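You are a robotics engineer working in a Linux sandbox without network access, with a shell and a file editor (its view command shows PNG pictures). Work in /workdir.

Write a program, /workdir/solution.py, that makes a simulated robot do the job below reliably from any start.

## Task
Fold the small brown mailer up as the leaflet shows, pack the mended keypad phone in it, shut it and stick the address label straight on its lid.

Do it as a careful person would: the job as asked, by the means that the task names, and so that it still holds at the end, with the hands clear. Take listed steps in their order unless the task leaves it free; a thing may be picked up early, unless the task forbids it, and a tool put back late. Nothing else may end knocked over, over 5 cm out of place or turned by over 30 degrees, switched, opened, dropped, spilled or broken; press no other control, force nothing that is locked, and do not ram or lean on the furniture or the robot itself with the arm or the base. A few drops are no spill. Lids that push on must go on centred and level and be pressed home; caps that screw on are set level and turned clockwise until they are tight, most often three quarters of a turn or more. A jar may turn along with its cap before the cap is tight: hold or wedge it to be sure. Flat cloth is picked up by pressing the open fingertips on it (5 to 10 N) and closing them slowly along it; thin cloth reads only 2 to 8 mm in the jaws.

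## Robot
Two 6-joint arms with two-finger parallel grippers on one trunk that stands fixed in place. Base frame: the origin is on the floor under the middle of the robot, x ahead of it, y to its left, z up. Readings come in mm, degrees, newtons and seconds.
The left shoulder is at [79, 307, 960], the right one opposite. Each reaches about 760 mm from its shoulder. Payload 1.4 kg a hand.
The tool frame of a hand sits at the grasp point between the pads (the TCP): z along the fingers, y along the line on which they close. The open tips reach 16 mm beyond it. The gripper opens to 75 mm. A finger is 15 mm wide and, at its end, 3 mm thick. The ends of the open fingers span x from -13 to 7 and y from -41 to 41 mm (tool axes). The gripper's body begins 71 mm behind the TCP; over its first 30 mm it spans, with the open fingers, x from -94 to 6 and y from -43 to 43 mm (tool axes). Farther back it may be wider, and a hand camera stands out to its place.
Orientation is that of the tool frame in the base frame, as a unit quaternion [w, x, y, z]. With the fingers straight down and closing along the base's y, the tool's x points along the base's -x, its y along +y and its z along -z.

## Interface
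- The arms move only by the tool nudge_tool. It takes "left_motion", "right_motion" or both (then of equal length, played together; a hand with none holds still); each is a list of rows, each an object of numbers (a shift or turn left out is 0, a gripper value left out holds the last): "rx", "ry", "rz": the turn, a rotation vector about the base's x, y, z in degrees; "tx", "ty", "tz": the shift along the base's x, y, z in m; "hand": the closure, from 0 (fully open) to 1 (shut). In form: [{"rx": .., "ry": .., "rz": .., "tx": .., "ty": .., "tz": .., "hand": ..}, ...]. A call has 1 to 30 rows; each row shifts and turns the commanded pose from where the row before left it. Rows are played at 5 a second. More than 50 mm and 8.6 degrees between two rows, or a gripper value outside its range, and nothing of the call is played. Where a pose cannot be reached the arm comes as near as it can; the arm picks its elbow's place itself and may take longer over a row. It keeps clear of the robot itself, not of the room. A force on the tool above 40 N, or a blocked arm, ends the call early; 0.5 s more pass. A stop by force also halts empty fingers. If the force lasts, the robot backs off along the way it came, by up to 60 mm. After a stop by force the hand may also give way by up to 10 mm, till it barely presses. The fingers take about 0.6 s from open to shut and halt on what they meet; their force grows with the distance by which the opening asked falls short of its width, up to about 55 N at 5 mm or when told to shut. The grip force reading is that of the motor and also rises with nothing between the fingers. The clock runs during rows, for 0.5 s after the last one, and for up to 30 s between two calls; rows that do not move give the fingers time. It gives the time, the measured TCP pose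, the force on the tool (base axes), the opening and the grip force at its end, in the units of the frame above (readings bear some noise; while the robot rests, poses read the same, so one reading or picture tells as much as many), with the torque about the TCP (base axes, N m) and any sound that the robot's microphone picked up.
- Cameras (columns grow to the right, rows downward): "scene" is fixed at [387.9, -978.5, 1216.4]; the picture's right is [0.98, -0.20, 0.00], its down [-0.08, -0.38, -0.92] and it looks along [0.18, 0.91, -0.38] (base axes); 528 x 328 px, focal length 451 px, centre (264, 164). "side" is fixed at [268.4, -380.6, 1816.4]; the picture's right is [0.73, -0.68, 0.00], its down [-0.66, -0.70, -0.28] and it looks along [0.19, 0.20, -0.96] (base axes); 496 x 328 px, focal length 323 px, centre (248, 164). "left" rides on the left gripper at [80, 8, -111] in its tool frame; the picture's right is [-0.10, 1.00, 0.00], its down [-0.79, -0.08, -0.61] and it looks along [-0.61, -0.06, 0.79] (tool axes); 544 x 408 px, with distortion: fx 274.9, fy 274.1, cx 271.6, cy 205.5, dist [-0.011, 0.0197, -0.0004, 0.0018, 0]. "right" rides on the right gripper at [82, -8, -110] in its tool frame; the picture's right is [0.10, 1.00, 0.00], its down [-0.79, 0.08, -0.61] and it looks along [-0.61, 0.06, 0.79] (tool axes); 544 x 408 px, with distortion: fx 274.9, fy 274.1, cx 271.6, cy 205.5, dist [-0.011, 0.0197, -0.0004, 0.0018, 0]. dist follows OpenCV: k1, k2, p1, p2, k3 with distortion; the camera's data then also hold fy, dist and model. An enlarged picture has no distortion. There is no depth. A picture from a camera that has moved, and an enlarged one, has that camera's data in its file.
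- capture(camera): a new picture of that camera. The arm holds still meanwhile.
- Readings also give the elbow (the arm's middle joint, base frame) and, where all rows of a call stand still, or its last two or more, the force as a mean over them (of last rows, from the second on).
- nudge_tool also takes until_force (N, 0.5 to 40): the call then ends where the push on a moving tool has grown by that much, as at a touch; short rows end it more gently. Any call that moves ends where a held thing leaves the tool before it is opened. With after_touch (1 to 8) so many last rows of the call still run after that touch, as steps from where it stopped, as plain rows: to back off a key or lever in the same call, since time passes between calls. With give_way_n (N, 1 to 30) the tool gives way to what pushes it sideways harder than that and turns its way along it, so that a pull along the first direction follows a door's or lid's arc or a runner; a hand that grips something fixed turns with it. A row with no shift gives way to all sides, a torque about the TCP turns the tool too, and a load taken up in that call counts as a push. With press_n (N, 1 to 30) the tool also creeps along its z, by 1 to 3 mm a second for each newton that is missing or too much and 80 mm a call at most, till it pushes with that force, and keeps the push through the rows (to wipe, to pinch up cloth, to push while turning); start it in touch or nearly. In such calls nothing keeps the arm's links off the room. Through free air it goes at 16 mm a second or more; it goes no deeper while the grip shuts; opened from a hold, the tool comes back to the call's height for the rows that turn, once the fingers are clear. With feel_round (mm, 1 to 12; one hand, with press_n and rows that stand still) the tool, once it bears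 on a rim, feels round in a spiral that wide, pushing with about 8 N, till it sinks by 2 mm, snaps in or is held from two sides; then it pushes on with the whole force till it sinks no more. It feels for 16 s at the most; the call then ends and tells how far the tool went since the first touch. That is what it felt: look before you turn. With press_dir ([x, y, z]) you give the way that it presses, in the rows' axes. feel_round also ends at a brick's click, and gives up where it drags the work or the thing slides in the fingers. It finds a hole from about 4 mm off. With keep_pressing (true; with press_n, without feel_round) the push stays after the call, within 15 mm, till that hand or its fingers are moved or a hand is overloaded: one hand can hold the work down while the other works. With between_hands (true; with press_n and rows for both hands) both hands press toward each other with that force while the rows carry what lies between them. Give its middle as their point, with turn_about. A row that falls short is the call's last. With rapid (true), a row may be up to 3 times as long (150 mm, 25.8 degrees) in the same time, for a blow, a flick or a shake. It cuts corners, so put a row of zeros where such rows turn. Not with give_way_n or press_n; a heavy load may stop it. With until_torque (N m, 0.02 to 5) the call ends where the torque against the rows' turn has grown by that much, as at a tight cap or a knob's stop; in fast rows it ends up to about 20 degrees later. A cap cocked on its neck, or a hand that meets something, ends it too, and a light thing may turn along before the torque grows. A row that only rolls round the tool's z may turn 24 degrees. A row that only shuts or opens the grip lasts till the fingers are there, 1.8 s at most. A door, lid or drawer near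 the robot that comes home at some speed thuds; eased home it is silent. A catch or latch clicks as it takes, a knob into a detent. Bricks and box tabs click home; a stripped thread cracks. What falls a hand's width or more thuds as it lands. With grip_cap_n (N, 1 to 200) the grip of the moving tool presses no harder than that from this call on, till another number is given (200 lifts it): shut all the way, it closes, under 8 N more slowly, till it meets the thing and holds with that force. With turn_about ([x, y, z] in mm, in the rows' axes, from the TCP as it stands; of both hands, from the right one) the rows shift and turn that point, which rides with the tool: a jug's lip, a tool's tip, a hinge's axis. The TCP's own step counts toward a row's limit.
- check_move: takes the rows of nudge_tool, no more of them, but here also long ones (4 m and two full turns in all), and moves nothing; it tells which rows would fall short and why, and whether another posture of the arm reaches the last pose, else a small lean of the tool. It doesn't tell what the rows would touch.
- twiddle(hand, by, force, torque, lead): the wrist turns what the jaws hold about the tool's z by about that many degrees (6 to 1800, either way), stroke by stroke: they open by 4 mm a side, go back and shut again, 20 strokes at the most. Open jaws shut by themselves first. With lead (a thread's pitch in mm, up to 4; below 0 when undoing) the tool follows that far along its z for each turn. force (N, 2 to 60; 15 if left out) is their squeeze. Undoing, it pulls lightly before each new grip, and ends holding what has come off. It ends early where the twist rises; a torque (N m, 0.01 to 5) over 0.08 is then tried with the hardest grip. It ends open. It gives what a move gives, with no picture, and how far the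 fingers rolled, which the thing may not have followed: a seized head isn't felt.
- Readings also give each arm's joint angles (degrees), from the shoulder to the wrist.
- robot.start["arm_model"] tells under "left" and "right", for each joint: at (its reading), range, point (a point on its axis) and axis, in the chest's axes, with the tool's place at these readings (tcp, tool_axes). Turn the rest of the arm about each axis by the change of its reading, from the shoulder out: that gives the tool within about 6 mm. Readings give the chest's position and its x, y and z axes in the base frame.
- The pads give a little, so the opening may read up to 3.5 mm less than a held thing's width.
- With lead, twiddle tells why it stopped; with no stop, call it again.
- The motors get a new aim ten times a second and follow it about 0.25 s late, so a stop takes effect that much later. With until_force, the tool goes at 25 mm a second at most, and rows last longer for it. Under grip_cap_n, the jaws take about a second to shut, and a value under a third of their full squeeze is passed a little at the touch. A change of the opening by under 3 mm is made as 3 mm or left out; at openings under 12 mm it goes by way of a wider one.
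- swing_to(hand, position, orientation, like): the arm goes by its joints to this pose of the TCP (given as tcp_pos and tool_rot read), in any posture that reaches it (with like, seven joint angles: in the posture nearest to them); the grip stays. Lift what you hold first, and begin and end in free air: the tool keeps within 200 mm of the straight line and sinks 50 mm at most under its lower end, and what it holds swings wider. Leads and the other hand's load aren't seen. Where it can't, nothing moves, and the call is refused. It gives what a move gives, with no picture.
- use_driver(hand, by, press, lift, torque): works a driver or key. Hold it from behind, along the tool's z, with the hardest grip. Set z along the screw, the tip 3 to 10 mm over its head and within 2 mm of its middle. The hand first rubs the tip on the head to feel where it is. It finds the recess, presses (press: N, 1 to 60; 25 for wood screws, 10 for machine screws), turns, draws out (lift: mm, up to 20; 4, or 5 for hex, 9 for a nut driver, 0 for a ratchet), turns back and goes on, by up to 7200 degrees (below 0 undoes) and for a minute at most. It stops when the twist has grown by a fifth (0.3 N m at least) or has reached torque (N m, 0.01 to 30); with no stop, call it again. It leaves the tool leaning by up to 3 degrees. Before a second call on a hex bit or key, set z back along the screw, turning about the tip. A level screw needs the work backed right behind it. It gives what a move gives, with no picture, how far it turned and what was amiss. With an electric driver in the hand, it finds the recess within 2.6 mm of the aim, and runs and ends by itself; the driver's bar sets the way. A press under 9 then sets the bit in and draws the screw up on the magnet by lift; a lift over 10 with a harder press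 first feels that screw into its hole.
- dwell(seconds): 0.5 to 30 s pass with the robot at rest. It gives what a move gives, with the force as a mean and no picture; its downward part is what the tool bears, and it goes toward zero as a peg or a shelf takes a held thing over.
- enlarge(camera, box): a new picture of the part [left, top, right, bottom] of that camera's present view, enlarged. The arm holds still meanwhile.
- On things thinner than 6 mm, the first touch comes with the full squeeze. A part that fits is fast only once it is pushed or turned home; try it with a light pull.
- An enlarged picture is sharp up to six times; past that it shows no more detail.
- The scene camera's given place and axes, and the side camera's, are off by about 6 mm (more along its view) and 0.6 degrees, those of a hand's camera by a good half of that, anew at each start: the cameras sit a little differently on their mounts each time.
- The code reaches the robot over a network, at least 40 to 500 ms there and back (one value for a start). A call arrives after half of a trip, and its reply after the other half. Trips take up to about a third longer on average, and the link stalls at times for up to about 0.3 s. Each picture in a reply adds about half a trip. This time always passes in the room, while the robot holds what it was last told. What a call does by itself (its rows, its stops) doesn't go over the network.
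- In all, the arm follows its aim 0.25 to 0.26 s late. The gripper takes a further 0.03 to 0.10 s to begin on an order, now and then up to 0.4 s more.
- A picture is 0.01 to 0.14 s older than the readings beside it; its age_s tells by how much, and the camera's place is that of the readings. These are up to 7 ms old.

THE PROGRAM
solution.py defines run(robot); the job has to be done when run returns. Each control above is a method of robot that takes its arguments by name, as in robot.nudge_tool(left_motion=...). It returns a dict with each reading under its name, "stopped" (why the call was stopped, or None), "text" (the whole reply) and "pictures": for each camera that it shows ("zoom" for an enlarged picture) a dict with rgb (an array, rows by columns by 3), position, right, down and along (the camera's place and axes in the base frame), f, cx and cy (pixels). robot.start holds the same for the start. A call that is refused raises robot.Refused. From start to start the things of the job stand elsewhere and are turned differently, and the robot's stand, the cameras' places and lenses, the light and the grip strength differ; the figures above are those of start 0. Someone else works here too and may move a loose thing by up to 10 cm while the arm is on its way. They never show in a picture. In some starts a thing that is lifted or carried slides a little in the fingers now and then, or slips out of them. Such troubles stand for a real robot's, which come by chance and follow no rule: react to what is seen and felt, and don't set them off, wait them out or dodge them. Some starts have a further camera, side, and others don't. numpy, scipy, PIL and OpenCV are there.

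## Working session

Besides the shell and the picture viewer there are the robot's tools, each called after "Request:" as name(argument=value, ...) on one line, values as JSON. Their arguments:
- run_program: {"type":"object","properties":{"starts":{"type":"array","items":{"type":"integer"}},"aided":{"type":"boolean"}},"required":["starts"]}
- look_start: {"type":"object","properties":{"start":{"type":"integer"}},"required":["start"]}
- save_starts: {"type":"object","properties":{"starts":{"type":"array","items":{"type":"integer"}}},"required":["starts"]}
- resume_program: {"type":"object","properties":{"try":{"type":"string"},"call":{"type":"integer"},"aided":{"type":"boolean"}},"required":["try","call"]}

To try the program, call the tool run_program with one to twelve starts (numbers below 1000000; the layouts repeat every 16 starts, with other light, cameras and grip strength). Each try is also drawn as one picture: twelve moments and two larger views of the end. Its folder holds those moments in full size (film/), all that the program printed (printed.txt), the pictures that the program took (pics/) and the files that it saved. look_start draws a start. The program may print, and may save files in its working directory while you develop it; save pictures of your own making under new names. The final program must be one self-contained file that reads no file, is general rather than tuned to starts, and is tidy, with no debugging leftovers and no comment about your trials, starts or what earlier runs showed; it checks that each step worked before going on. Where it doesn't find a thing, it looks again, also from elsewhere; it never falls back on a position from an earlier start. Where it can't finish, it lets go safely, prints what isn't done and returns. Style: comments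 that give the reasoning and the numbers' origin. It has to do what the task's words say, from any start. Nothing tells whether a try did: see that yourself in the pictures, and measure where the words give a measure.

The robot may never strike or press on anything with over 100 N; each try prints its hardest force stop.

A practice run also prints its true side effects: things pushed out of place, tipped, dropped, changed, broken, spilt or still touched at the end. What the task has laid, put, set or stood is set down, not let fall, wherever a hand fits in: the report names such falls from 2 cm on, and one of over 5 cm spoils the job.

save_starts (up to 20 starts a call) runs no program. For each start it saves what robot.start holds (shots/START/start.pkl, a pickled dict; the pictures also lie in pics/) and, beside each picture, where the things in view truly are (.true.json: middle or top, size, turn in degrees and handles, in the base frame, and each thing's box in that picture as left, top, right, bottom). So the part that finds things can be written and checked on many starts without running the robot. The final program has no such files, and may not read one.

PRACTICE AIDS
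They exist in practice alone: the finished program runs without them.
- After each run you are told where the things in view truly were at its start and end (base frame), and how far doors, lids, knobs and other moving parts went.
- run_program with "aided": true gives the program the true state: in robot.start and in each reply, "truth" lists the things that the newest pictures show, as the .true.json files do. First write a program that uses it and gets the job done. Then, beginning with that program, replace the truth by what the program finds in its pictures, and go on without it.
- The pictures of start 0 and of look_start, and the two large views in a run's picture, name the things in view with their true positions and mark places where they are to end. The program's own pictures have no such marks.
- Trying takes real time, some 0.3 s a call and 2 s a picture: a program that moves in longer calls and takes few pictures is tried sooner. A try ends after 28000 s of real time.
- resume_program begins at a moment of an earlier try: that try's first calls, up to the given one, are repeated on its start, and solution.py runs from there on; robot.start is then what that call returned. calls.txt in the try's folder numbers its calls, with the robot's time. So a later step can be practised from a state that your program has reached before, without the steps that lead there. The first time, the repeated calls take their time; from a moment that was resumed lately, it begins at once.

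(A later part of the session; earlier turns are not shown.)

```bash
cd /workdir; cat dev/job.py
```

```text
from plan import *
SPIN=lambda v:(v+150)%360-150
class Job(World):
    def __init__(s,g,M,A=None,boxes=None):
        World.__init__(s,M); s.g=g; s.A=dict(A or {}); s.boxes.update(boxes or {}); s.dry=g.robot is None
    def ck(s,name):
        if not s.dry: save(s.g,name,M=s.M,A=s.A,boxes=s.boxes)
    def look(s,tag='',P=(0,0,20),half=0,cams=('side',),guess={}):
        g=s.g
        if s.dry: s.A.update(guess); return
        if half: zoom(g,'scene',app(s.M,P),half)
        A=angles(g,tag,cams); s.A.update(guess); s.A.update({k:v for k,v in A.items()})
        try: s.M=true_mailer(g.mtruth)
        except Exception: pass
    def tip(s,h,pt=TIP): return app(inv(s.M)@s.g.arms[h].pose(),pt)
    def mate(s,a): return s.g.arms[HANDS[a.name=='left']]
    def travel(s,a,T,w=None,**kw):
        w0=75*(1-a.grip); w=w0 if w is None else w; o=s.mate(a); other=cloud(o,[o.goal],75*(1-o.grip)); B=rot(Z,-90)
        def vec(T):
            e=Rot.from_matrix(B.T@T[:3,:3]@FRONT.T).as_euler('XYZ',degrees=True)[[1,0,2]]*[a.side*-1,1,-a.side]; e[2]=SPIN(e[2]); return np.r_[app(T,TIP),e]
        u,v=vec(a.goal),vec(T); routes=[]
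        for top in (0,800,850,900,960):
            for out in (0,80,160):
                for near in (0,90):
                    p,q=u.copy(),v.copy(); p[2]=max(p[2],top); q[2]=max(q[2],top); m=(p+q)/2+[-near,a.side*out,0,0,0,0]; routes.append([u,p,m,q,v])
        routes=np.array(routes); t=np.linspace(0,1,5)[1:,None]
        X=(routes[:,:-1,None]*(1-t)+routes[:,1:,None]*t).reshape(len(routes),-1,6)
        build=lambda X:poses(B@hand_rot(-a.side,X[...,3:]),X[...,:3],TIP)
        ws=np.r_[[w0]*4,np.linspace(w0,w,8),[w]*4]
        V=s.room(a,build(X),ws,[s.A]*16,other=other); L=np.linalg.norm(np.diff(routes[...,:3],axis=1),axis=-1).sum(1)
        k=np.argmax(np.minimum(V,8)-L/100)
        if V[k]<0: log('  !! travel',a.name,s.room(a,build(X[k:k+1]),ws,[s.A]*16,other=other,why=True))
        path=[]; gr=[]; W=[w0,w0,(w+w0)/2,w,w]
        for i,(p,q) in enumerate(zip(routes[k],routes[k][1:])):
            n=int(np.ceil(max(np.linalg.norm((q-p)[:3])/35,np.abs(q-p)[3:].sum()/8)))
            if n: path+=list(build(np.linspace(p,q,n+1)[1:])); gr+=list(np.linspace(W[i],W[i+1],n+1)[1:])
        if path: s.g.play({a.name:path},grip={a.name:gr[:-1]+[w]},**kw)
    def run(s,a,Ts,step=8,turn=5,w=None,force=None,**kw):
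        T=a.goal; path=[]; gr=[]; w0=75*(1-a.grip); w=np.broadcast_to(w0 if w is None else w,len(Ts)); F=[]
        for k,T1 in enumerate(Ts):
            seg=line(T,T1,step,turn); path+=seg; gr+=list(np.linspace(w0,w[k],len(seg)+1)[1:]); T=T1; w0=w[k]
        return s.g.play({a.name:path},grip={a.name:gr},force={} if force is None else {a.name:force},**{'free':False,**kw})
    def park(s,a):
        s.travel(a,poses(rot(Z,-90)@hand_rot(-a.side,[10,0,20]),[340,s.M[1,3]+a.side*290,930],TIP))
    def arm(s,side): return s.g.arms[HANDS[side>0]]
    def plan_hold(s,a,like,span,states,other):
        def make(x):
            R=hand_rot(-a.side,x[:,2:]); p=np.c_[x[:,0]*-a.side,x[:,1],0*x[:,0]]; return poses(R,p,TIP)[:,None]
        T,x=s.best(a,make,like,span,0,states,other=other,tag='hold'); return T[0]
    def hold(s,a,T,N=12,high=0):
        up=lambda d:shift(T,Z*d*.5-T[:3,2]*d*.5)
        s.travel(a,shift(up(40),Z*(20+high)),0,grip_cap_n=20,rest=0); s.run(a,[shift(T,Z*(10+high))],step=15,rest=0,free=True)
        for n in range(3):
            path=line(a.goal,shift(T,Z),5); k=len(path); path+=path[-1:]*3
            r=s.g.play({a.name:path},force={a.name:[-Z*N*max(0,i+2-k)/4 for i in range(k+3)]},free=False,rest=0)
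            if not r['stopped']: break
            N*=.8
        log('  hold',s.tip(a.name),a.force,a.felt())
    def unhold(s,a):
        T=a.goal; s.run(a,[shift(T,Z*10),shift(T,Z*35-T[:3,2]*35)],step=15,rest=0)
    def plan_push(s,a,keys,like,span,out,touch,tag):
        """keys: (point, angles, share of the way, opening)"""
        P=np.array([k[0] for k in keys],float); t=np.array([k[2] for k in keys],float)[:,None]; w=np.array([k[3] for k in keys],float); states=[{**s.A,**k[1]} for k in keys]
        sg=np.sign(hand_rot(-a.side,like[:3])[:,1]@out); F=TIP+w[:,None]*[0,sg/2,0]
        make=lambda x:poses(hand_rot(-a.side,x[:,None,:3]*(1-t)+x[:,None,3:]*t),np.broadcast_to(P,(len(x),)+P.shape),F)
        T,x=s.best(a,make,like,span,w,states,touch,tag=tag); return T,w,F,states
    def spot(s,name,x,y,off,A): return app(frames({**s.A,**A})[name],[x,y,-3-off])
    def report(s,a,T,F): log('  at',s.tip(a.name,F),'want',app(inv(s.M)@T,F),a.force)
    def pinch(s,a,edge,out,r,b,squeeze=22,press=22,tilt=29,slide=10,inward=4,see=0,n=7):
        g=s.g; h=a.name; out=np.array([*out,0.]); E0=pose(np.stack([np.cross(-out,Z),-out,Z],1),[*edge,0]); E=s.M@E0
        flip=np.sign(E0[:3,0]@[a.side*-1,-1,0]); inner=lambda w:np.array([0,-flip*w/2,16]); tip=lambda pt:app(inv(E)@a.pose(),pt)
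        def rots(t,lean): return Rot.from_euler('XY',np.stack(np.broadcast_arrays(-t,lean),-1).reshape(-1,2),degrees=True).as_matrix()@tool([0,0,-1],x=[flip,0,0])
        e0=r*(1-np.cos(b*RAD)); y0=e0+71
        make=lambda x:E0@poses(rots(np.array([-2.5,tilt,tilt/2]),x).reshape(len(x),3,3,3),np.broadcast_to([[0,y0,0],[0,y0-12,0],[0,y0-12,50.]],(len(x),3,3)),inner(np.array(75)))
        lean=s.best(a,make,[0],[30],75,[s.A]*3,touch=('front','Lin','Rin','Ltop','Rtop'),tag='pinch',pull=8)[1][0]; RR=lambda t:rots(t,lean)[0]
        def show(tag):
            w=a.width; log(' ',tag,'inner',tip(inner(w)),'outer',tip(inner(-w)),'w',w,a.force,g.last[h+'_grip_force'])
        F=lambda n,share=1,f=0:[*(E[:3,1]*f-Z*n),*inner(68*share)]
        s.travel(a,E@at(RR(-2.5),[0,y0,50],inner(75)),75,grip_cap_n=200,rest=0)
        g.move({h:E@at(RR(-2.5),[0,y0,8],inner(75))},step=12)
        g.move({h:E@at(RR(-2.5),[0,y0,0],inner(75))},step=4,free=False,force={h:F(6,.3)})
        g.play({h:[a.goal]*3},grip={h:0},free=False,force={h:F(8,.4)},grip_cap_n=6); show('closed')
        w0=a.width if not s.dry else 68; y=tip(inner(-w0))[1] if not s.dry else e0; d=r*np.sin(b*RAD)+1.5
        path=[]; ws=[]; c=y+r*np.cos(b*RAD); yi0=y+w0
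        for k in range(n+1):
            t=-2.5+(tilt+2.5)*k/n; yi=yi0-slide*k/n; th=np.radians(np.arange(b,100)); ey,ez=c-r*np.cos(th),r*np.sin(th)-1.5
            j=np.argmin(np.abs((ey-yi)*np.sin(t*RAD)+ez*np.cos(t*RAD)-d)); w=(yi-ey[j])*np.cos(t*RAD)+ez[j]*np.sin(t*RAD)
            path.append(E@at(RR(t),[0,yi,0],inner(w))); ws.append(w-3)
        g.play({h:[path[0]]+path},grip={h:ws[:1]+ws},free=False,force={h:[F(press,.8)]+[F(press,1,inward)]*len(path)},grip_cap_n=squeeze); log('  aim',int(th[j]/RAD),np.round(ws)); show('tilt')
        s.look('pinched',(*edge,10),see)
        p=np.array([0,yi,0.]); w=ws[-1]
        if not s.dry: w=a.width; p=tip(inner(w)); p[2]=0
        g.play({h:[E@at(RR(t),p+[0,0,z],inner(v)) for v,z,t in ((w,2,tilt),(75,8,tilt))]},grip={h:[w,75]},free=False,rest=0)
        g.move({h:E@at(RR(tilt/2),p+[0,0,50],inner(75))},grip={h:75},step=20)
    def carry_phone(s,P0,P1):
        a=s.g.left; R=hand_rot(-1,[0,0,0]); 
        def grasp(P,flip): return P@pose(rot(Z,flip)@DOWN,[0,0,19])
        flip=max((0,180),key=lambda f:min(ik_many(a,grasp(P,f))[1] for P in (P0,P1))); G0,G1=grasp(P0,flip),grasp(P1,flip)
        s.travel(a,shift(G0,Z*70),75,grip_cap_n=200); s.run(a,[G0],step=12,free=True); s.run(a,[G0]*4,w=0,grip_cap_n=20); log('phone width',a.width)
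        s.run(a,[shift(G0,Z*70),shift(G1,Z*70),shift(G1,Z*8)],step=20); s.run(a,[G1],step=3); s.run(a,[G1]*2,w=75); s.run(a,[shift(G1,Z*70)],step=20)
        s.boxes['phone']=(pose(P1[:3,:3],P1[:3,3]+Z*8),np.array([56,24,9]))
    def drag2(s,goal,pts=((-115,10),(115,10)),N=4):
        g=s.g; M0=s.M; Rw={h:rot(Z,-90)@hand_rot(-g.arms[h].side,[15,0,20]) for h in HANDS}; p=dict(zip(HANDS,pts))
        W=lambda m,z:{h:at(Rw[h],app(m,[*p[h],z])) for h in HANDS}
        for h in HANDS: s.travel(g.arms[h],W(M0,50)[h],0,grip_cap_n=20,rest=0)
        g.move(W(M0,8),step=15,rest=0); g.move(W(M0,0),step=4,free=False,force={h:[0,0,-N] for h in HANDS})
        n=int(max(2,max(np.linalg.norm(W(goal,0)[h][:3,3]-W(M0,0)[h][:3,3]) for h in HANDS)/8)); t0={h:g.arms[h].tip() for h in HANDS}
        ms=[M0]+interp(M0,goal,n); F={}
        for h in HANDS:
            d=np.diff([app(m,[*p[h],0]) for m in ms],axis=0); F[h]=d/np.linalg.norm(d,axis=1)[:,None]*0.7*N+[0,0,-N]
        g.play({h:[W(m,0)[h] for m in ms[1:]] for h in HANDS},free=False,force=F)
        for h in HANDS: log('  drag',h,g.arms[h].tip()-t0[h],'want',app(goal,[*p[h],0])-app(M0,[*p[h],0]),g.arms[h].force)
        s.M=goal
        g.move({h:shift(g.arms[h].pose(),[0,0,10]) for h in HANDS},free=False,rest=0); g.move(W(goal,60),free=False)
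    def wall_key(s,name,first,X,r):
        sy=1 if name=='back' else -1
        def key(th,off=3,X=X):
            A={name:th}
            if th>135: A.update({S+name[0]+'ear':-3*(th-135) for S in 'LR'})
            return s.spot(name,X,sy*(54+r),off,A),A,min(1,(th-first)/(110-first)),0,np.array([0,-sy*np.sin(th*RAD),np.cos(th*RAD)])
        return key
    def raise_back(s,top):
        a=s.g.left; o=s.g.right; first=36; key=s.wall_key('back',first,-68,55); f=s.A['front']; M0=s.M
        p=key(first)[0]; tipped={'tilt':f-13,'front':f-13,'back':-3}; last=key(80,16)
        along,entry,leave,other,st=s.plan_sweep(a,key,np.r_[np.linspace(first,120,6),135,top],[(p+[-85,0,0],tipped,0,0),(p,tipped,0,0)],[last,(key(80,40,-150)[0]+[0,0,45],*last[1:])],[62,-15,0,50,0,0],[14,20,25,20,25,30],('back','lid','Lbear','Lwing'),'back')
        other=cloud(a,[s.M@along(u)[0] for u in (first,70,100,130,140)],0)
        S=s.plan_hold(o,[25,-84,10,10,40],[0,0,20,20,60],[{}],other); high=shift(S,Z*(30*np.tan(f*RAD)+22))
        H1=s.plan_hold(o,[-30,16,30,10,60],[20,6,15,15,60],st[2:5],other); H2=s.plan_hold(o,[-40,-28,30,25,80],[15,4,15,12,60],st[2:8],other)
        s.travel(a,s.M@entry[0],0,grip_cap_n=20)
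        s.travel(o,high,0,grip_cap_n=20,rest=0); s.run(o,[shift(S,Z*2)],step=6,force=[0,0,-3],rest=0); s.run(o,[shift(S,Z)],force=[0,0,-12]); s.look('seesaw'); s.M=M0
        s.run(a,s.M@entry[1:],step=14,force=[0,0,1.5]); s.run(o,[high],step=5); s.look('propped',(0,60,50),80); s.A['back']=first
        s.hold(o,s.M@inv(M0)@H1,20,15); s.look('held')
        N=s.follow(a,along,first,70,17,.0,3,tol=6); s.look('broken')
        s.run(a,[s.M@along(u)[0] for u in (55,38)],step=10,rest=0); s.A['back']=38; s.unhold(o); s.hold(o,s.M@inv(M0)@H2,18); s.look('held')
        N=s.follow(a,along,38,130,16,.035,.5); s.look('130'); s.ck('back130'); n=along(130)[3]
        steep=lambda u:(*along(u)[:3],np.array([0,-.26,-.966]))
        N/=n@steep(130)[3]; s.g.play({a.name:[a.goal]*3},force={a.name:s.M[:3,:3]@steep(130)[3]*N},free=False,rest=0); s.look('steep')
        T=o.goal; s.run(o,[shift(T,Z*6),shift(T,Z*10-T[:3,2]*50),shift(T,Z*10-T[:3,2]*130)],step=15,rest=0); M1=s.M; s.look('unheld',(0,60,50),80); s.M=M1
        s.follow(a,steep,130,top,11,.12,N); s.look('top',(0,60,50),80); s.M=M1
        s.g.call('dwell',seconds=8); s.look('dwelt'); s.M=M1
        s.run(a,[s.M@along(u)[0] for u in (140,120,100,85)]+list(s.M@leave),step=10); s.look('rest',guess={'back':90,'lid':0,'Lwing':0,'Lbear':-30,'Rbear':-30})
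    def deep_front(s,top,side=1):
        a=s.arm(side); o=s.mate(a); b=s.A['front']; key=s.wall_key('front',b,side*58,38); k=key(b,5); last=key(80,14); ears=('front','Rfear','Lfear')
        along,entry,leave,other,st=s.plan_sweep(a,key,np.linspace(b,top,8),[(k[0]+[side*10,-32,35],*k[1:]),(k[0]+[0,-24,-2],*k[1:]),k],[last,(last[0]+[side*20,-10,45],*last[1:])],[40,35,0,40,0,0],[20,20,40,20,20,40],ears,'front')
        H=s.plan_hold(o,[-25,18,30,15,60],[25,8,20,20,70],st,other)
        s.travel(a,s.M@entry[0],0,grip_cap_n=20,rest=0); s.hold(o,H,20); s.run(a,s.M@entry[1:],step=8)
        N=s.follow(a,along,b,135,15,.045,.5,tol=6); s.look('135'); s.follow(a,along,135,top,10,.35,N); s.g.call('dwell',seconds=8); s.look('top',(0,-40,30),60)
        s.run(a,[s.M@along(u)[0] for u in (140,120,100,85)]+list(s.M@leave),step=10); s.look('rest',guess={'front':90,'Lfear':-30,'Rfear':-30}); s.unhold(o)
    def grab_front(s,a,other=None):
        f=s.A['front']; F=frames(s.A)['front']; X=-a.side*38
        make=lambda x:F@poses(rot([1,0,0],90)@hand_rot(-a.side,np.c_[x[:,0],0*x[:,0],0*x[:,0]+90]),np.broadcast_to([[X,-78,-1.5]],(len(x),3)),TIP)[:,None]
        T=s.best(a,make,[20],[20],30,[s.A],('front',),other,'grab')[0][0]
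        s.travel(a,shift(T,-T[:3,2]*50),30,grip_cap_n=15,rest=0); s.run(a,[T],step=12,free=True); s.g.play({a.name:[T]*8},grip={a.name:0},free=False); log('  grab',a.width,s.g.last[a.name+'_grip_force'],s.tip(a.name))
        return inv(s.M)@T
    def edge_path(s,name,x,y,A,d,tilt,out):
        """tip point such that the pad meets the panel's edge d from the tip"""
        return s.spot(name,x,y,0,A)-d*(np.array(out)*np.sin(tilt*RAD)+Z*np.cos(tilt*RAD))
    def drive(s,a,Ts,pt,dirs,N,w=None,step=6,tol=2,n=3,f0=0):
        """push through Ts with the load N along dirs fed forward, then make up what the tip still lacks"""
        T=a.goal; path=[]; gr=[]; F=[]; w0=75*(1-a.grip); w=np.broadcast_to(w0 if w is None else w,len(Ts)); N=np.broadcast_to(N,len(Ts)); f0=s.M[:3,:3]@dirs[0]*f0
        for k,T1 in enumerate(Ts):
            seg=line(T,T1,step,5); f=s.M[:3,:3]@dirs[k]*N[k]; path+=seg; gr+=list(np.linspace(w0,w[k],len(seg)+1)[1:]); F+=[[*x,*pt] for x in np.linspace(f0,f,len(seg)+1)[1:]]; T=T1; w0=w[k]; f0=f
        s.g.play({a.name:path},grip={a.name:gr},force={a.name:F},free=False); u=s.M[:3,:3]@dirs[-1]; more=0; es=[]
        for _ in range(n+1):
            e=(app(T,pt)-app(a.pose(),pt))@u; es.append(e)
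            if e<tol or s.dry or len(es)>n: break
            more+=min(e,12); s.g.play({a.name:[shift(T,u*more)]},force={a.name:F[-1]},free=False)
        log('  drive short',np.array(es),'err',s.M[:3,:3].T@(app(a.pose(),pt)-app(T,pt)),a.force,'holder',s.mate(a).tip(),s.mate(a).force)
    def follow(s,a,key,u0,u1,du,slope,N=0,most=18,tol=2.5,tag=''):
        """key(u): pose in the mailer frame, pushing point, opening, direction of the push"""
        us=np.linspace(u0-du,u1+du,80); P=np.array([app(k[0],k[1]) for k in map(key,us)]); u=now=u0; R=s.M[:3,:3]; seen=[]; tries=0
        while tries<5:
            prev,N0=u,N
            if u-now<du*.7: u=min(u1,u+du); N=min(most,N+slope*(u-prev))
            tries=0 if u>prev else tries+1
            m=max(3,int((u-prev)/9)+2); K=[key(v) for v in np.linspace(prev,u,m)[1:]]; Ns=np.linspace(N0,N,m)[1:]
            s.g.play({a.name:[s.M@k[0] for k in K]},grip={a.name:[k[2] for k in K]},force={a.name:[[*(R@k[3]*n),*k[1]] for k,n in zip(K,Ns)]},free=False,rest=0)
            T,pt,w,n=K[-1]; tip=s.tip(a.name,pt); now=u if s.dry else us[np.argmin(np.linalg.norm(P-tip,axis=1))]; e=0 if s.dry else (app(T,pt)-tip)@n
            seen.append('%d>%d(%.1fN e%.0f p%.0f f%.1f)'%(u,now,N,e,np.linalg.norm(app(T,pt)-tip-e*n),a.felt(pt)@R@n))
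            if s.g.last['stopped'] or u==u1 and e<tol: break
            N=float(np.clip(N+np.clip(e,-8,8)*(min(a.stiffness(pt,R@n),.6)+.08),0,most))
        log('  follow',tag,*seen); return N
    def push_front(s,side,tops,X=22,dwell=()):
        a=s.arm(side); o=s.mate(a); b=s.A['front']; X=X*side; out=np.array([0,-1.,0]); tilt=float(np.interp(b,[15,70],[36,10]))
        e=s.spot('front',X,-102,0,{}); d=min((e[2]-3)/np.cos(tilt*RAD),12); p0=s.edge_path('front',X,-102,{},d,tilt,out); top=max(tops); ths=np.linspace(b,top,9)
        def key(th):
            t=np.clip((th-b)/max(100-b,10),0,1); f=tilt*(1-t); A={'front':th}; dd=np.interp(th,[30,70],[d,max(d,12)])
            p=s.edge_path('front',X,-102,A,dd,f,out) if th<90-f else s.spot('front',X,-102+dd,0,A)
            return p,A,t,np.interp(th,[40,95],[75,36])
        w0=key(b)[3]; keys=[(p0+out*(d*.6+8)+Z*35,{},0,w0),(p0+out*(d*.6+8),{},0,w0)]+[key(th) for th in ths]
        rest=.6*top-10; p,A,t,wr=key(rest); keys+=[(p+out*12,A,t,wr),(p+out*12+Z*35,A,t,wr)]
        T,w,F,st=s.plan_push(a,keys,[20+15*(b>30),tilt,90,40,5,90],[10,0,0,10,5,0],out,('front',),'front')
        H=s.plan_hold(o,[10,20,25,-10,60],[30,20,20,25,80],st,cloud(a,T,w))
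        s.travel(a,T[0],w0,grip_cap_n=200); s.hold(o,H,20); s.run(a,T[1:2],step=8); s.report(a,T[1],F[1]); s.drive(a,[shift(T[2],-s.M[:3,:3]@out*2)],F[2],[-out],0,step=4,tol=3,n=1)
        R0,R1=[(inv(s.M)@T[k])[:3,:3] for k in (2,-3)]; sg=np.sign(F[0][1])
        def state(th,off=0):
            p,A,t,w=key(th); R=rv2R(R2rv(R1@R0.T)*t)@R0; n=np.array([0,np.sin(th*RAD),np.cos(th*RAD)]); return s.M@at(R,p-n*off,TIP+[0,sg*w/2,0]),w,n
        def along(th):
            T,w,n=state(th); return inv(s.M)@T,TIP+[0,sg*w/2,0],w,n
        N=.5
        for top in tops: N=s.follow(a,along,b,top,14,.05,N); s.look('top %d'%top); b=top
        for t in dwell: s.g.call('dwell',seconds=t); s.look('dwelt')
        b=.58*(top-13)-4; K=[state(th,6) for th in np.linspace(top,b,5)[1:]]
        s.run(a,[k[0] for k in K],step=10,w=[k[1] for k in K]); s.look('rest',guess={'front':b+4+8*len(dwell)})
        s.run(a,[shift(a.goal,Z*40)],step=14); s.unhold(o)
    def plan_sweep(s,a,key,us,entry,leave,like,span,touch,tag):
        """key(u): tip point, angles, share of the way, opening, direction"""
        keys=entry+[key(u) for u in us]+leave; P=np.array([k[0] for k in keys],float); t=np.array([k[2] for k in keys],float)[:,None]; w=np.array([k[3] for k in keys],float); states=[{**s.A,**k[1]} for k in keys]
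        make=lambda x:poses(hand_rot(-a.side,x[:,None,:3]*(1-t)+x[:,None,3:]*t),np.broadcast_to(P,(len(x),)+P.shape),TIP)
        T,x=s.best(a,make,like,span,w,states,touch,tag=tag); L=inv(s.M)@T
        def along(u):
            p,_,t,w,n=key(u); return at(hand_rot(-a.side,x[:3]*(1-t)+x[3:]*t),p),TIP,w,n
        return along,L[:len(entry)],L[len(L)-len(leave):],cloud(a,T,w),states
    def ears(s,side,top=152):
        a=s.arm(side); o=s.mate(a); S='R' if side>0 else 'L'; plans=[]
        for name,sy,like,span in ((S+'bear',1,[55,0,40,45,20,40],[20,25,70,25,25,70]),(S+'fear',-1,[20,5,20,25,0,20],[20,20,60,20,20,60])):
            b=s.A.get(name,0)
            if b>65: continue
            def key(u,off=5,name=name,sy=sy,b=b):
                A={name:u}; return s.spot(name,side*126,sy*77,off,A),A,np.clip((u-b)/(top-b),0,1),0,frames({**s.A,**A})[name][:3,2]
            k0=key(b,16); k1=key(84,14); away=np.array([side*40,0,30]) if sy>0 else Z*45
            plans.append((name,b,s.plan_sweep(a,key,np.linspace(b,top,8),[(k0[0]+away,*k0[1:]),k0],[k1,(k1[0]+[side*15,0,42],*k1[1:])],like,span,(name,),name)))
        H=s.plan_hold(o,[15,0,25,5,40],[25,20,20,20,80],[s.A],sum((p[2][3] for p in plans),[])); s.hold(o,H,20)
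        for name,b,(along,entry,leave,_,_) in plans:
            s.travel(a,s.M@entry[0],0,grip_cap_n=20,rest=0); s.run(a,s.M@entry[1:],step=12,free=True)
            s.follow(a,along,b-8,top,42,.008,.4,most=5,tol=4); s.look(name,(side*90,0,20),50)
            s.run(a,[s.M@along(u)[0] for u in (130,105)]+list(s.M@leave),step=12); s.look('rest',guess={name:80})
        s.park(a); s.unhold(o)
    def compliance(s,a,pt):
        T,J=a.kin.jac(a.q); A=J[:3]+np.cross(J[3:].T,T[:3,:3]@pt).T; return A@np.diag(1/KP+SAG)@A.T/1000
    def guide(s,a,key,us,F=(0,0,0),most=12,tol=5,tag='',watch=()):
        """key(u): pose in the mailer frame, point, opening"""
        R=s.M[:3,:3]; F=np.array(F,float); seen=[]
        for prev,u in zip(us,us[1:]):
            for n in range(3):
                K=[key(v) for v in np.linspace(prev,u,3)[1:]]; prev=u
                s.g.play({a.name:[s.M@k[0] for k in K]},grip={a.name:[k[2] for k in K]},force={a.name:[*(R@F),*K[-1][1]]},free=False,rest=0)
                T,pt,w=K[-1]; e=(app(T,pt)-s.tip(a.name,pt))*(not s.dry); C=R.T@s.compliance(a,pt)@R
                seen.append('%d:F%.0f,%.0f e%.0f,%.0f w%.0f'%(u,F[0],F[2],e[0],e[2],a.width-w))
                if s.g.last['stopped']: log('  guide',*seen); return F
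                d=np.linalg.solve(C+np.eye(3)*.5,e*[1,0,1]); d*=min(1,2.5/np.linalg.norm(d+1e-9)); F=F+d*.8; F*=min(1,most/np.linalg.norm(F+1e-9))
                if np.hypot(e[0],e[2])<(tol if u==us[-1] else 2*tol): break
            if u in watch: log('  guide',' | '.join(seen)); seen=[]; s.look('u %d'%u,(-a.side*100,0,40),55)
        log('  guide',' | '.join(seen)); return F
    def side(s,side,Y=-6,watch=()):
        a=s.arm(side); o=s.mate(a); S='R' if side>0 else 'L'; b=s.A[S+'in']; X=np.array([side,0,0.])
        def key(u,back=0):
            out=np.interp(u,[b,50,100,135,180,225,270],[0,22,48,60,82,88,90]); top=np.interp(u,[b,50,100,135,180],[0,3,19,35,49])+max(0,u-180-(out-82))*.5; A={S+'out':out,S+'top':top,S+'in':u-out-top}
            p=s.spot(S+'in',side*(148+np.interp(u,[b,50,100,200,250],[41,39,32,32,26])),Y,np.interp(u,[b,50,200,250],[4.5,3,2,1.5]),A)
            q=s.spot(S+'out',side*(93+np.interp(u,[180,235],[33,23])),Y,1.5,A); d=q-p
            lean=min(np.degrees(np.arctan2(-d[2],d@X)),58); w=np.linalg.norm(d)-3
            if u<135: lean=58; w=np.interp(u,[85,135],[0,key(135)[2]])
            pt=TIP+[0,side*(w/2+1.5),0]
            return at(rot([0,1,0],side*lean)@rot([1,0,0],back)@FRONT,p,pt),pt,w,A
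        us=[b,35,50,65,80,100,118,135,150,165,180,195,210,225,240,255,270]; ws=np.array([key(u)[2] for u in us]); states=[{**s.A,**key(u)[3]} for u in us]
        K=[key(u) for u in us]; about=lambda k,back:k[0]@pose(None,k[1])@pose(rot([0,1,0],-back))@pose(None,-k[1])
        T,x=s.best(a,lambda x:np.array([[about(k,v[0]) for k in K] for v in x]),[8],[22],ws,states,(S+'in',S+'top',S+'out',S+'fear',S+'bear'),tag='side')
        along=lambda u:key(u,x[0])[:3]
        if s.dry:
            for u in us: k=key(u,x[0]); log('key',u,np.array(list(k[3].values())),app(k[0],k[1]),'w%.0f lean %.0f'%(k[2],np.degrees(np.arctan2(-k[0][0,2]*side,-k[0][2,2]))),np.abs(k[0]-about(key(u),x[0])).max().round(2))
        H=s.plan_hold(o,[10,0,25,5,40],[25,12,20,20,80],[s.A],cloud(a,T,ws)); T0=s.M@along(b)[0]; out=s.M[:3,:3]@X
        s.travel(a,shift(T0,out*30+Z*40),0,grip_cap_n=20,rest=0); s.hold(o,H,20); s.run(a,[shift(T0,out*18)],step=10,free=True); s.report(a,a.goal,TIP); s.run(a,[T0],step=5); s.report(a,T0,TIP)
        F=s.guide(a,along,us,-X*.5+Z*.5,watch=watch); s.ck(S+'folded')
        s.finish_side(a,F,S); s.unhold(o)
    def finish_side(s,a,F,S):
        g=s.g; T=a.goal; R=s.M[:3,:3]
        g.play({a.name:[T]*6},grip={a.name:0},force={a.name:R@F},free=False); log('  w',a.width); s.look('squeezed')
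        g.play({a.name:[T]*3},force={a.name:R@(F-Z*6)},free=False); s.look('pressed')
        g.play({a.name:[T]*3},grip={a.name:26},force={a.name:R@F*.5},free=False); s.run(a,[shift(T,Z*50)],step=12); s.look('free',(-a.side*100,0,40),55,guess={S+n:90 for n in ('out','top','in')})
```

Request:
resume_program(try="032_start10", call=168, aided=true)

```text
start 10: the program ran to its end; ended at 375 s after 83 calls; force stops 0; side effects: none; picture: runs/037_start10/film.png
truly, at the start (base frame, mm): small brown mailer middle [401.0, 29.0, 741.0], turned -82.0 degrees; mended keypad phone middle [525.0, 246.0, 748.0], turned -43.0 degrees; small brown mailer inside top [405.0, 29.0, 743.0], turned -82.0 degrees; address label middle [524.0, -251.0, 815.0], turned -97.0 degrees; small brown mailer left inner wall middle [376.0, 199.0, 741.0], turned to 0.0 degrees (shut 90.0, open 0.0); small brown mailer left wall top middle [380.0, 172.0, 741.0], turned to 0.0 degrees (shut 90.0, open 0.0); label feeder middle [562.0, -256.0, 777.0], turned -97.0 degrees; small brown mailer left front ear middle [309.0, 130.0, 741.0], turned to -0.0 degrees (shut 90.0, open 0.0); small brown mailer left outer wall middle [384.0, 145.0, 741.0], turned to 0.0 degrees (shut 90.0, open 0.0); small brown mailer right inner wall middle [425.0, -141.0, 741.0], turned to 0.0 degrees (shut 90.0, open 0.0); small brown mailer right front ear middle [341.0, -94.0, 741.0], turned to -0.0 degrees (shut 90.0, open 0.0); small brown mailer right wall top middle [421.0, -115.0, 741.0], turned to 0.0 degrees (shut 90.0, open 0.0); small brown mailer left back ear middle [461.0, 151.0, 741.0], turned to 0.0 degrees (shut 90.0, open 0.0)
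truly, at the end (base frame, mm): small brown mailer middle [395.0, 12.0, 741.0], turned -72.0 degrees; mended keypad phone middle [448.0, 310.0, 748.0], turned 0.0 degrees; small brown mailer inside top [399.0, 14.0, 743.0], turned -72.0 degrees; address label middle [524.0, -251.0, 815.0], turned -97.0 degrees; small brown mailer left lid wing middle [429.0, 128.0, 842.0], turned to -0.6 degrees (shut 90.0, open 0.0); small brown mailer left inner wall middle [342.0, 174.0, 750.0], turned to 20.2 degrees (shut 90.0, open 0.0); small brown mailer right front ear middle [366.0, -111.0, 765.0], turned to -38.4 degrees (shut 90.0, open 0.0); small brown mailer left wall top middle [350.0, 150.0, 742.0], turned to 0.5 degrees (shut 90.0, open 0.0); small brown mailer left back ear middle [414.0, 138.0, 764.0], turned to -0.5 degrees (shut 90.0, open 0.0); small brown mailer right inner wall middle [449.0, -148.0, 751.0], turned to 23.9 degrees (shut 90.0, open 0.0); small brown mailer left outer wall middle [358.0, 124.0, 742.0], turned to 0.0 degrees (shut 90.0, open 0.0); small brown mailer right wall top middle [441.0, -125.0, 742.0], turned to 0.5 degrees (shut 90.0, open 0.0); small brown mailer left front ear middle [297.0, 93.0, 765.0], turned to -40.9 degrees (shut 90.0, open 0.0); label feeder middle [562.0, -256.0, 777.0], turned -97.0 degrees; small brown mailer right lid wing middle [491.0, -60.0, 842.0], turned to 0.0 degrees (shut 90.0, open 0.0); small brown mailer right outer wall middle [432.0, -99.0, 742.0], turned to 0.0 degrees (shut 90.0, open 0.0)
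truly, parts that move: small brown mailer left inner wall turns from 90 (shut) to 0 (open) degrees: 0 at the start, 0 to 20.3 on the way, 20.2 at the end; small brown mailer left wall top turns from 90 (shut) to 0 (open) degrees: 0 at the start, 0 to 0.5 on the way, 0.5 at the end; small brown mailer left front ear turns from 90 (shut) to 0 (open) degrees: -0 at the start, -72.8 to 0.1 on the way, -40.9 at the end; small brown mailer left outer wall turns from 90 (shut) to 0 (open) degrees: 0 at the start, 0 to 0.3 on the way, 0 at the end; small brown mailer right inner wall turns from 90 (shut) to 0 (open) degrees: 0 at the start, 0 to 23.9 on the way, 23.9 at the end; small brown mailer right front ear turns from 90 (shut) to 0 (open) degrees: -0 at the start, -68.4 to -0 on the way, -38.4 at the end; small brown mailer right wall top turns from 90 (shut) to 0 (open) degrees: 0 at the start, 0 to 0.6 on the way, 0.5 at the end; small brown mailer left back ear turns from 90 (shut) to 0 (open) degrees: 0 at the start, -11 to 5 on the way, -0.5 at the end
```

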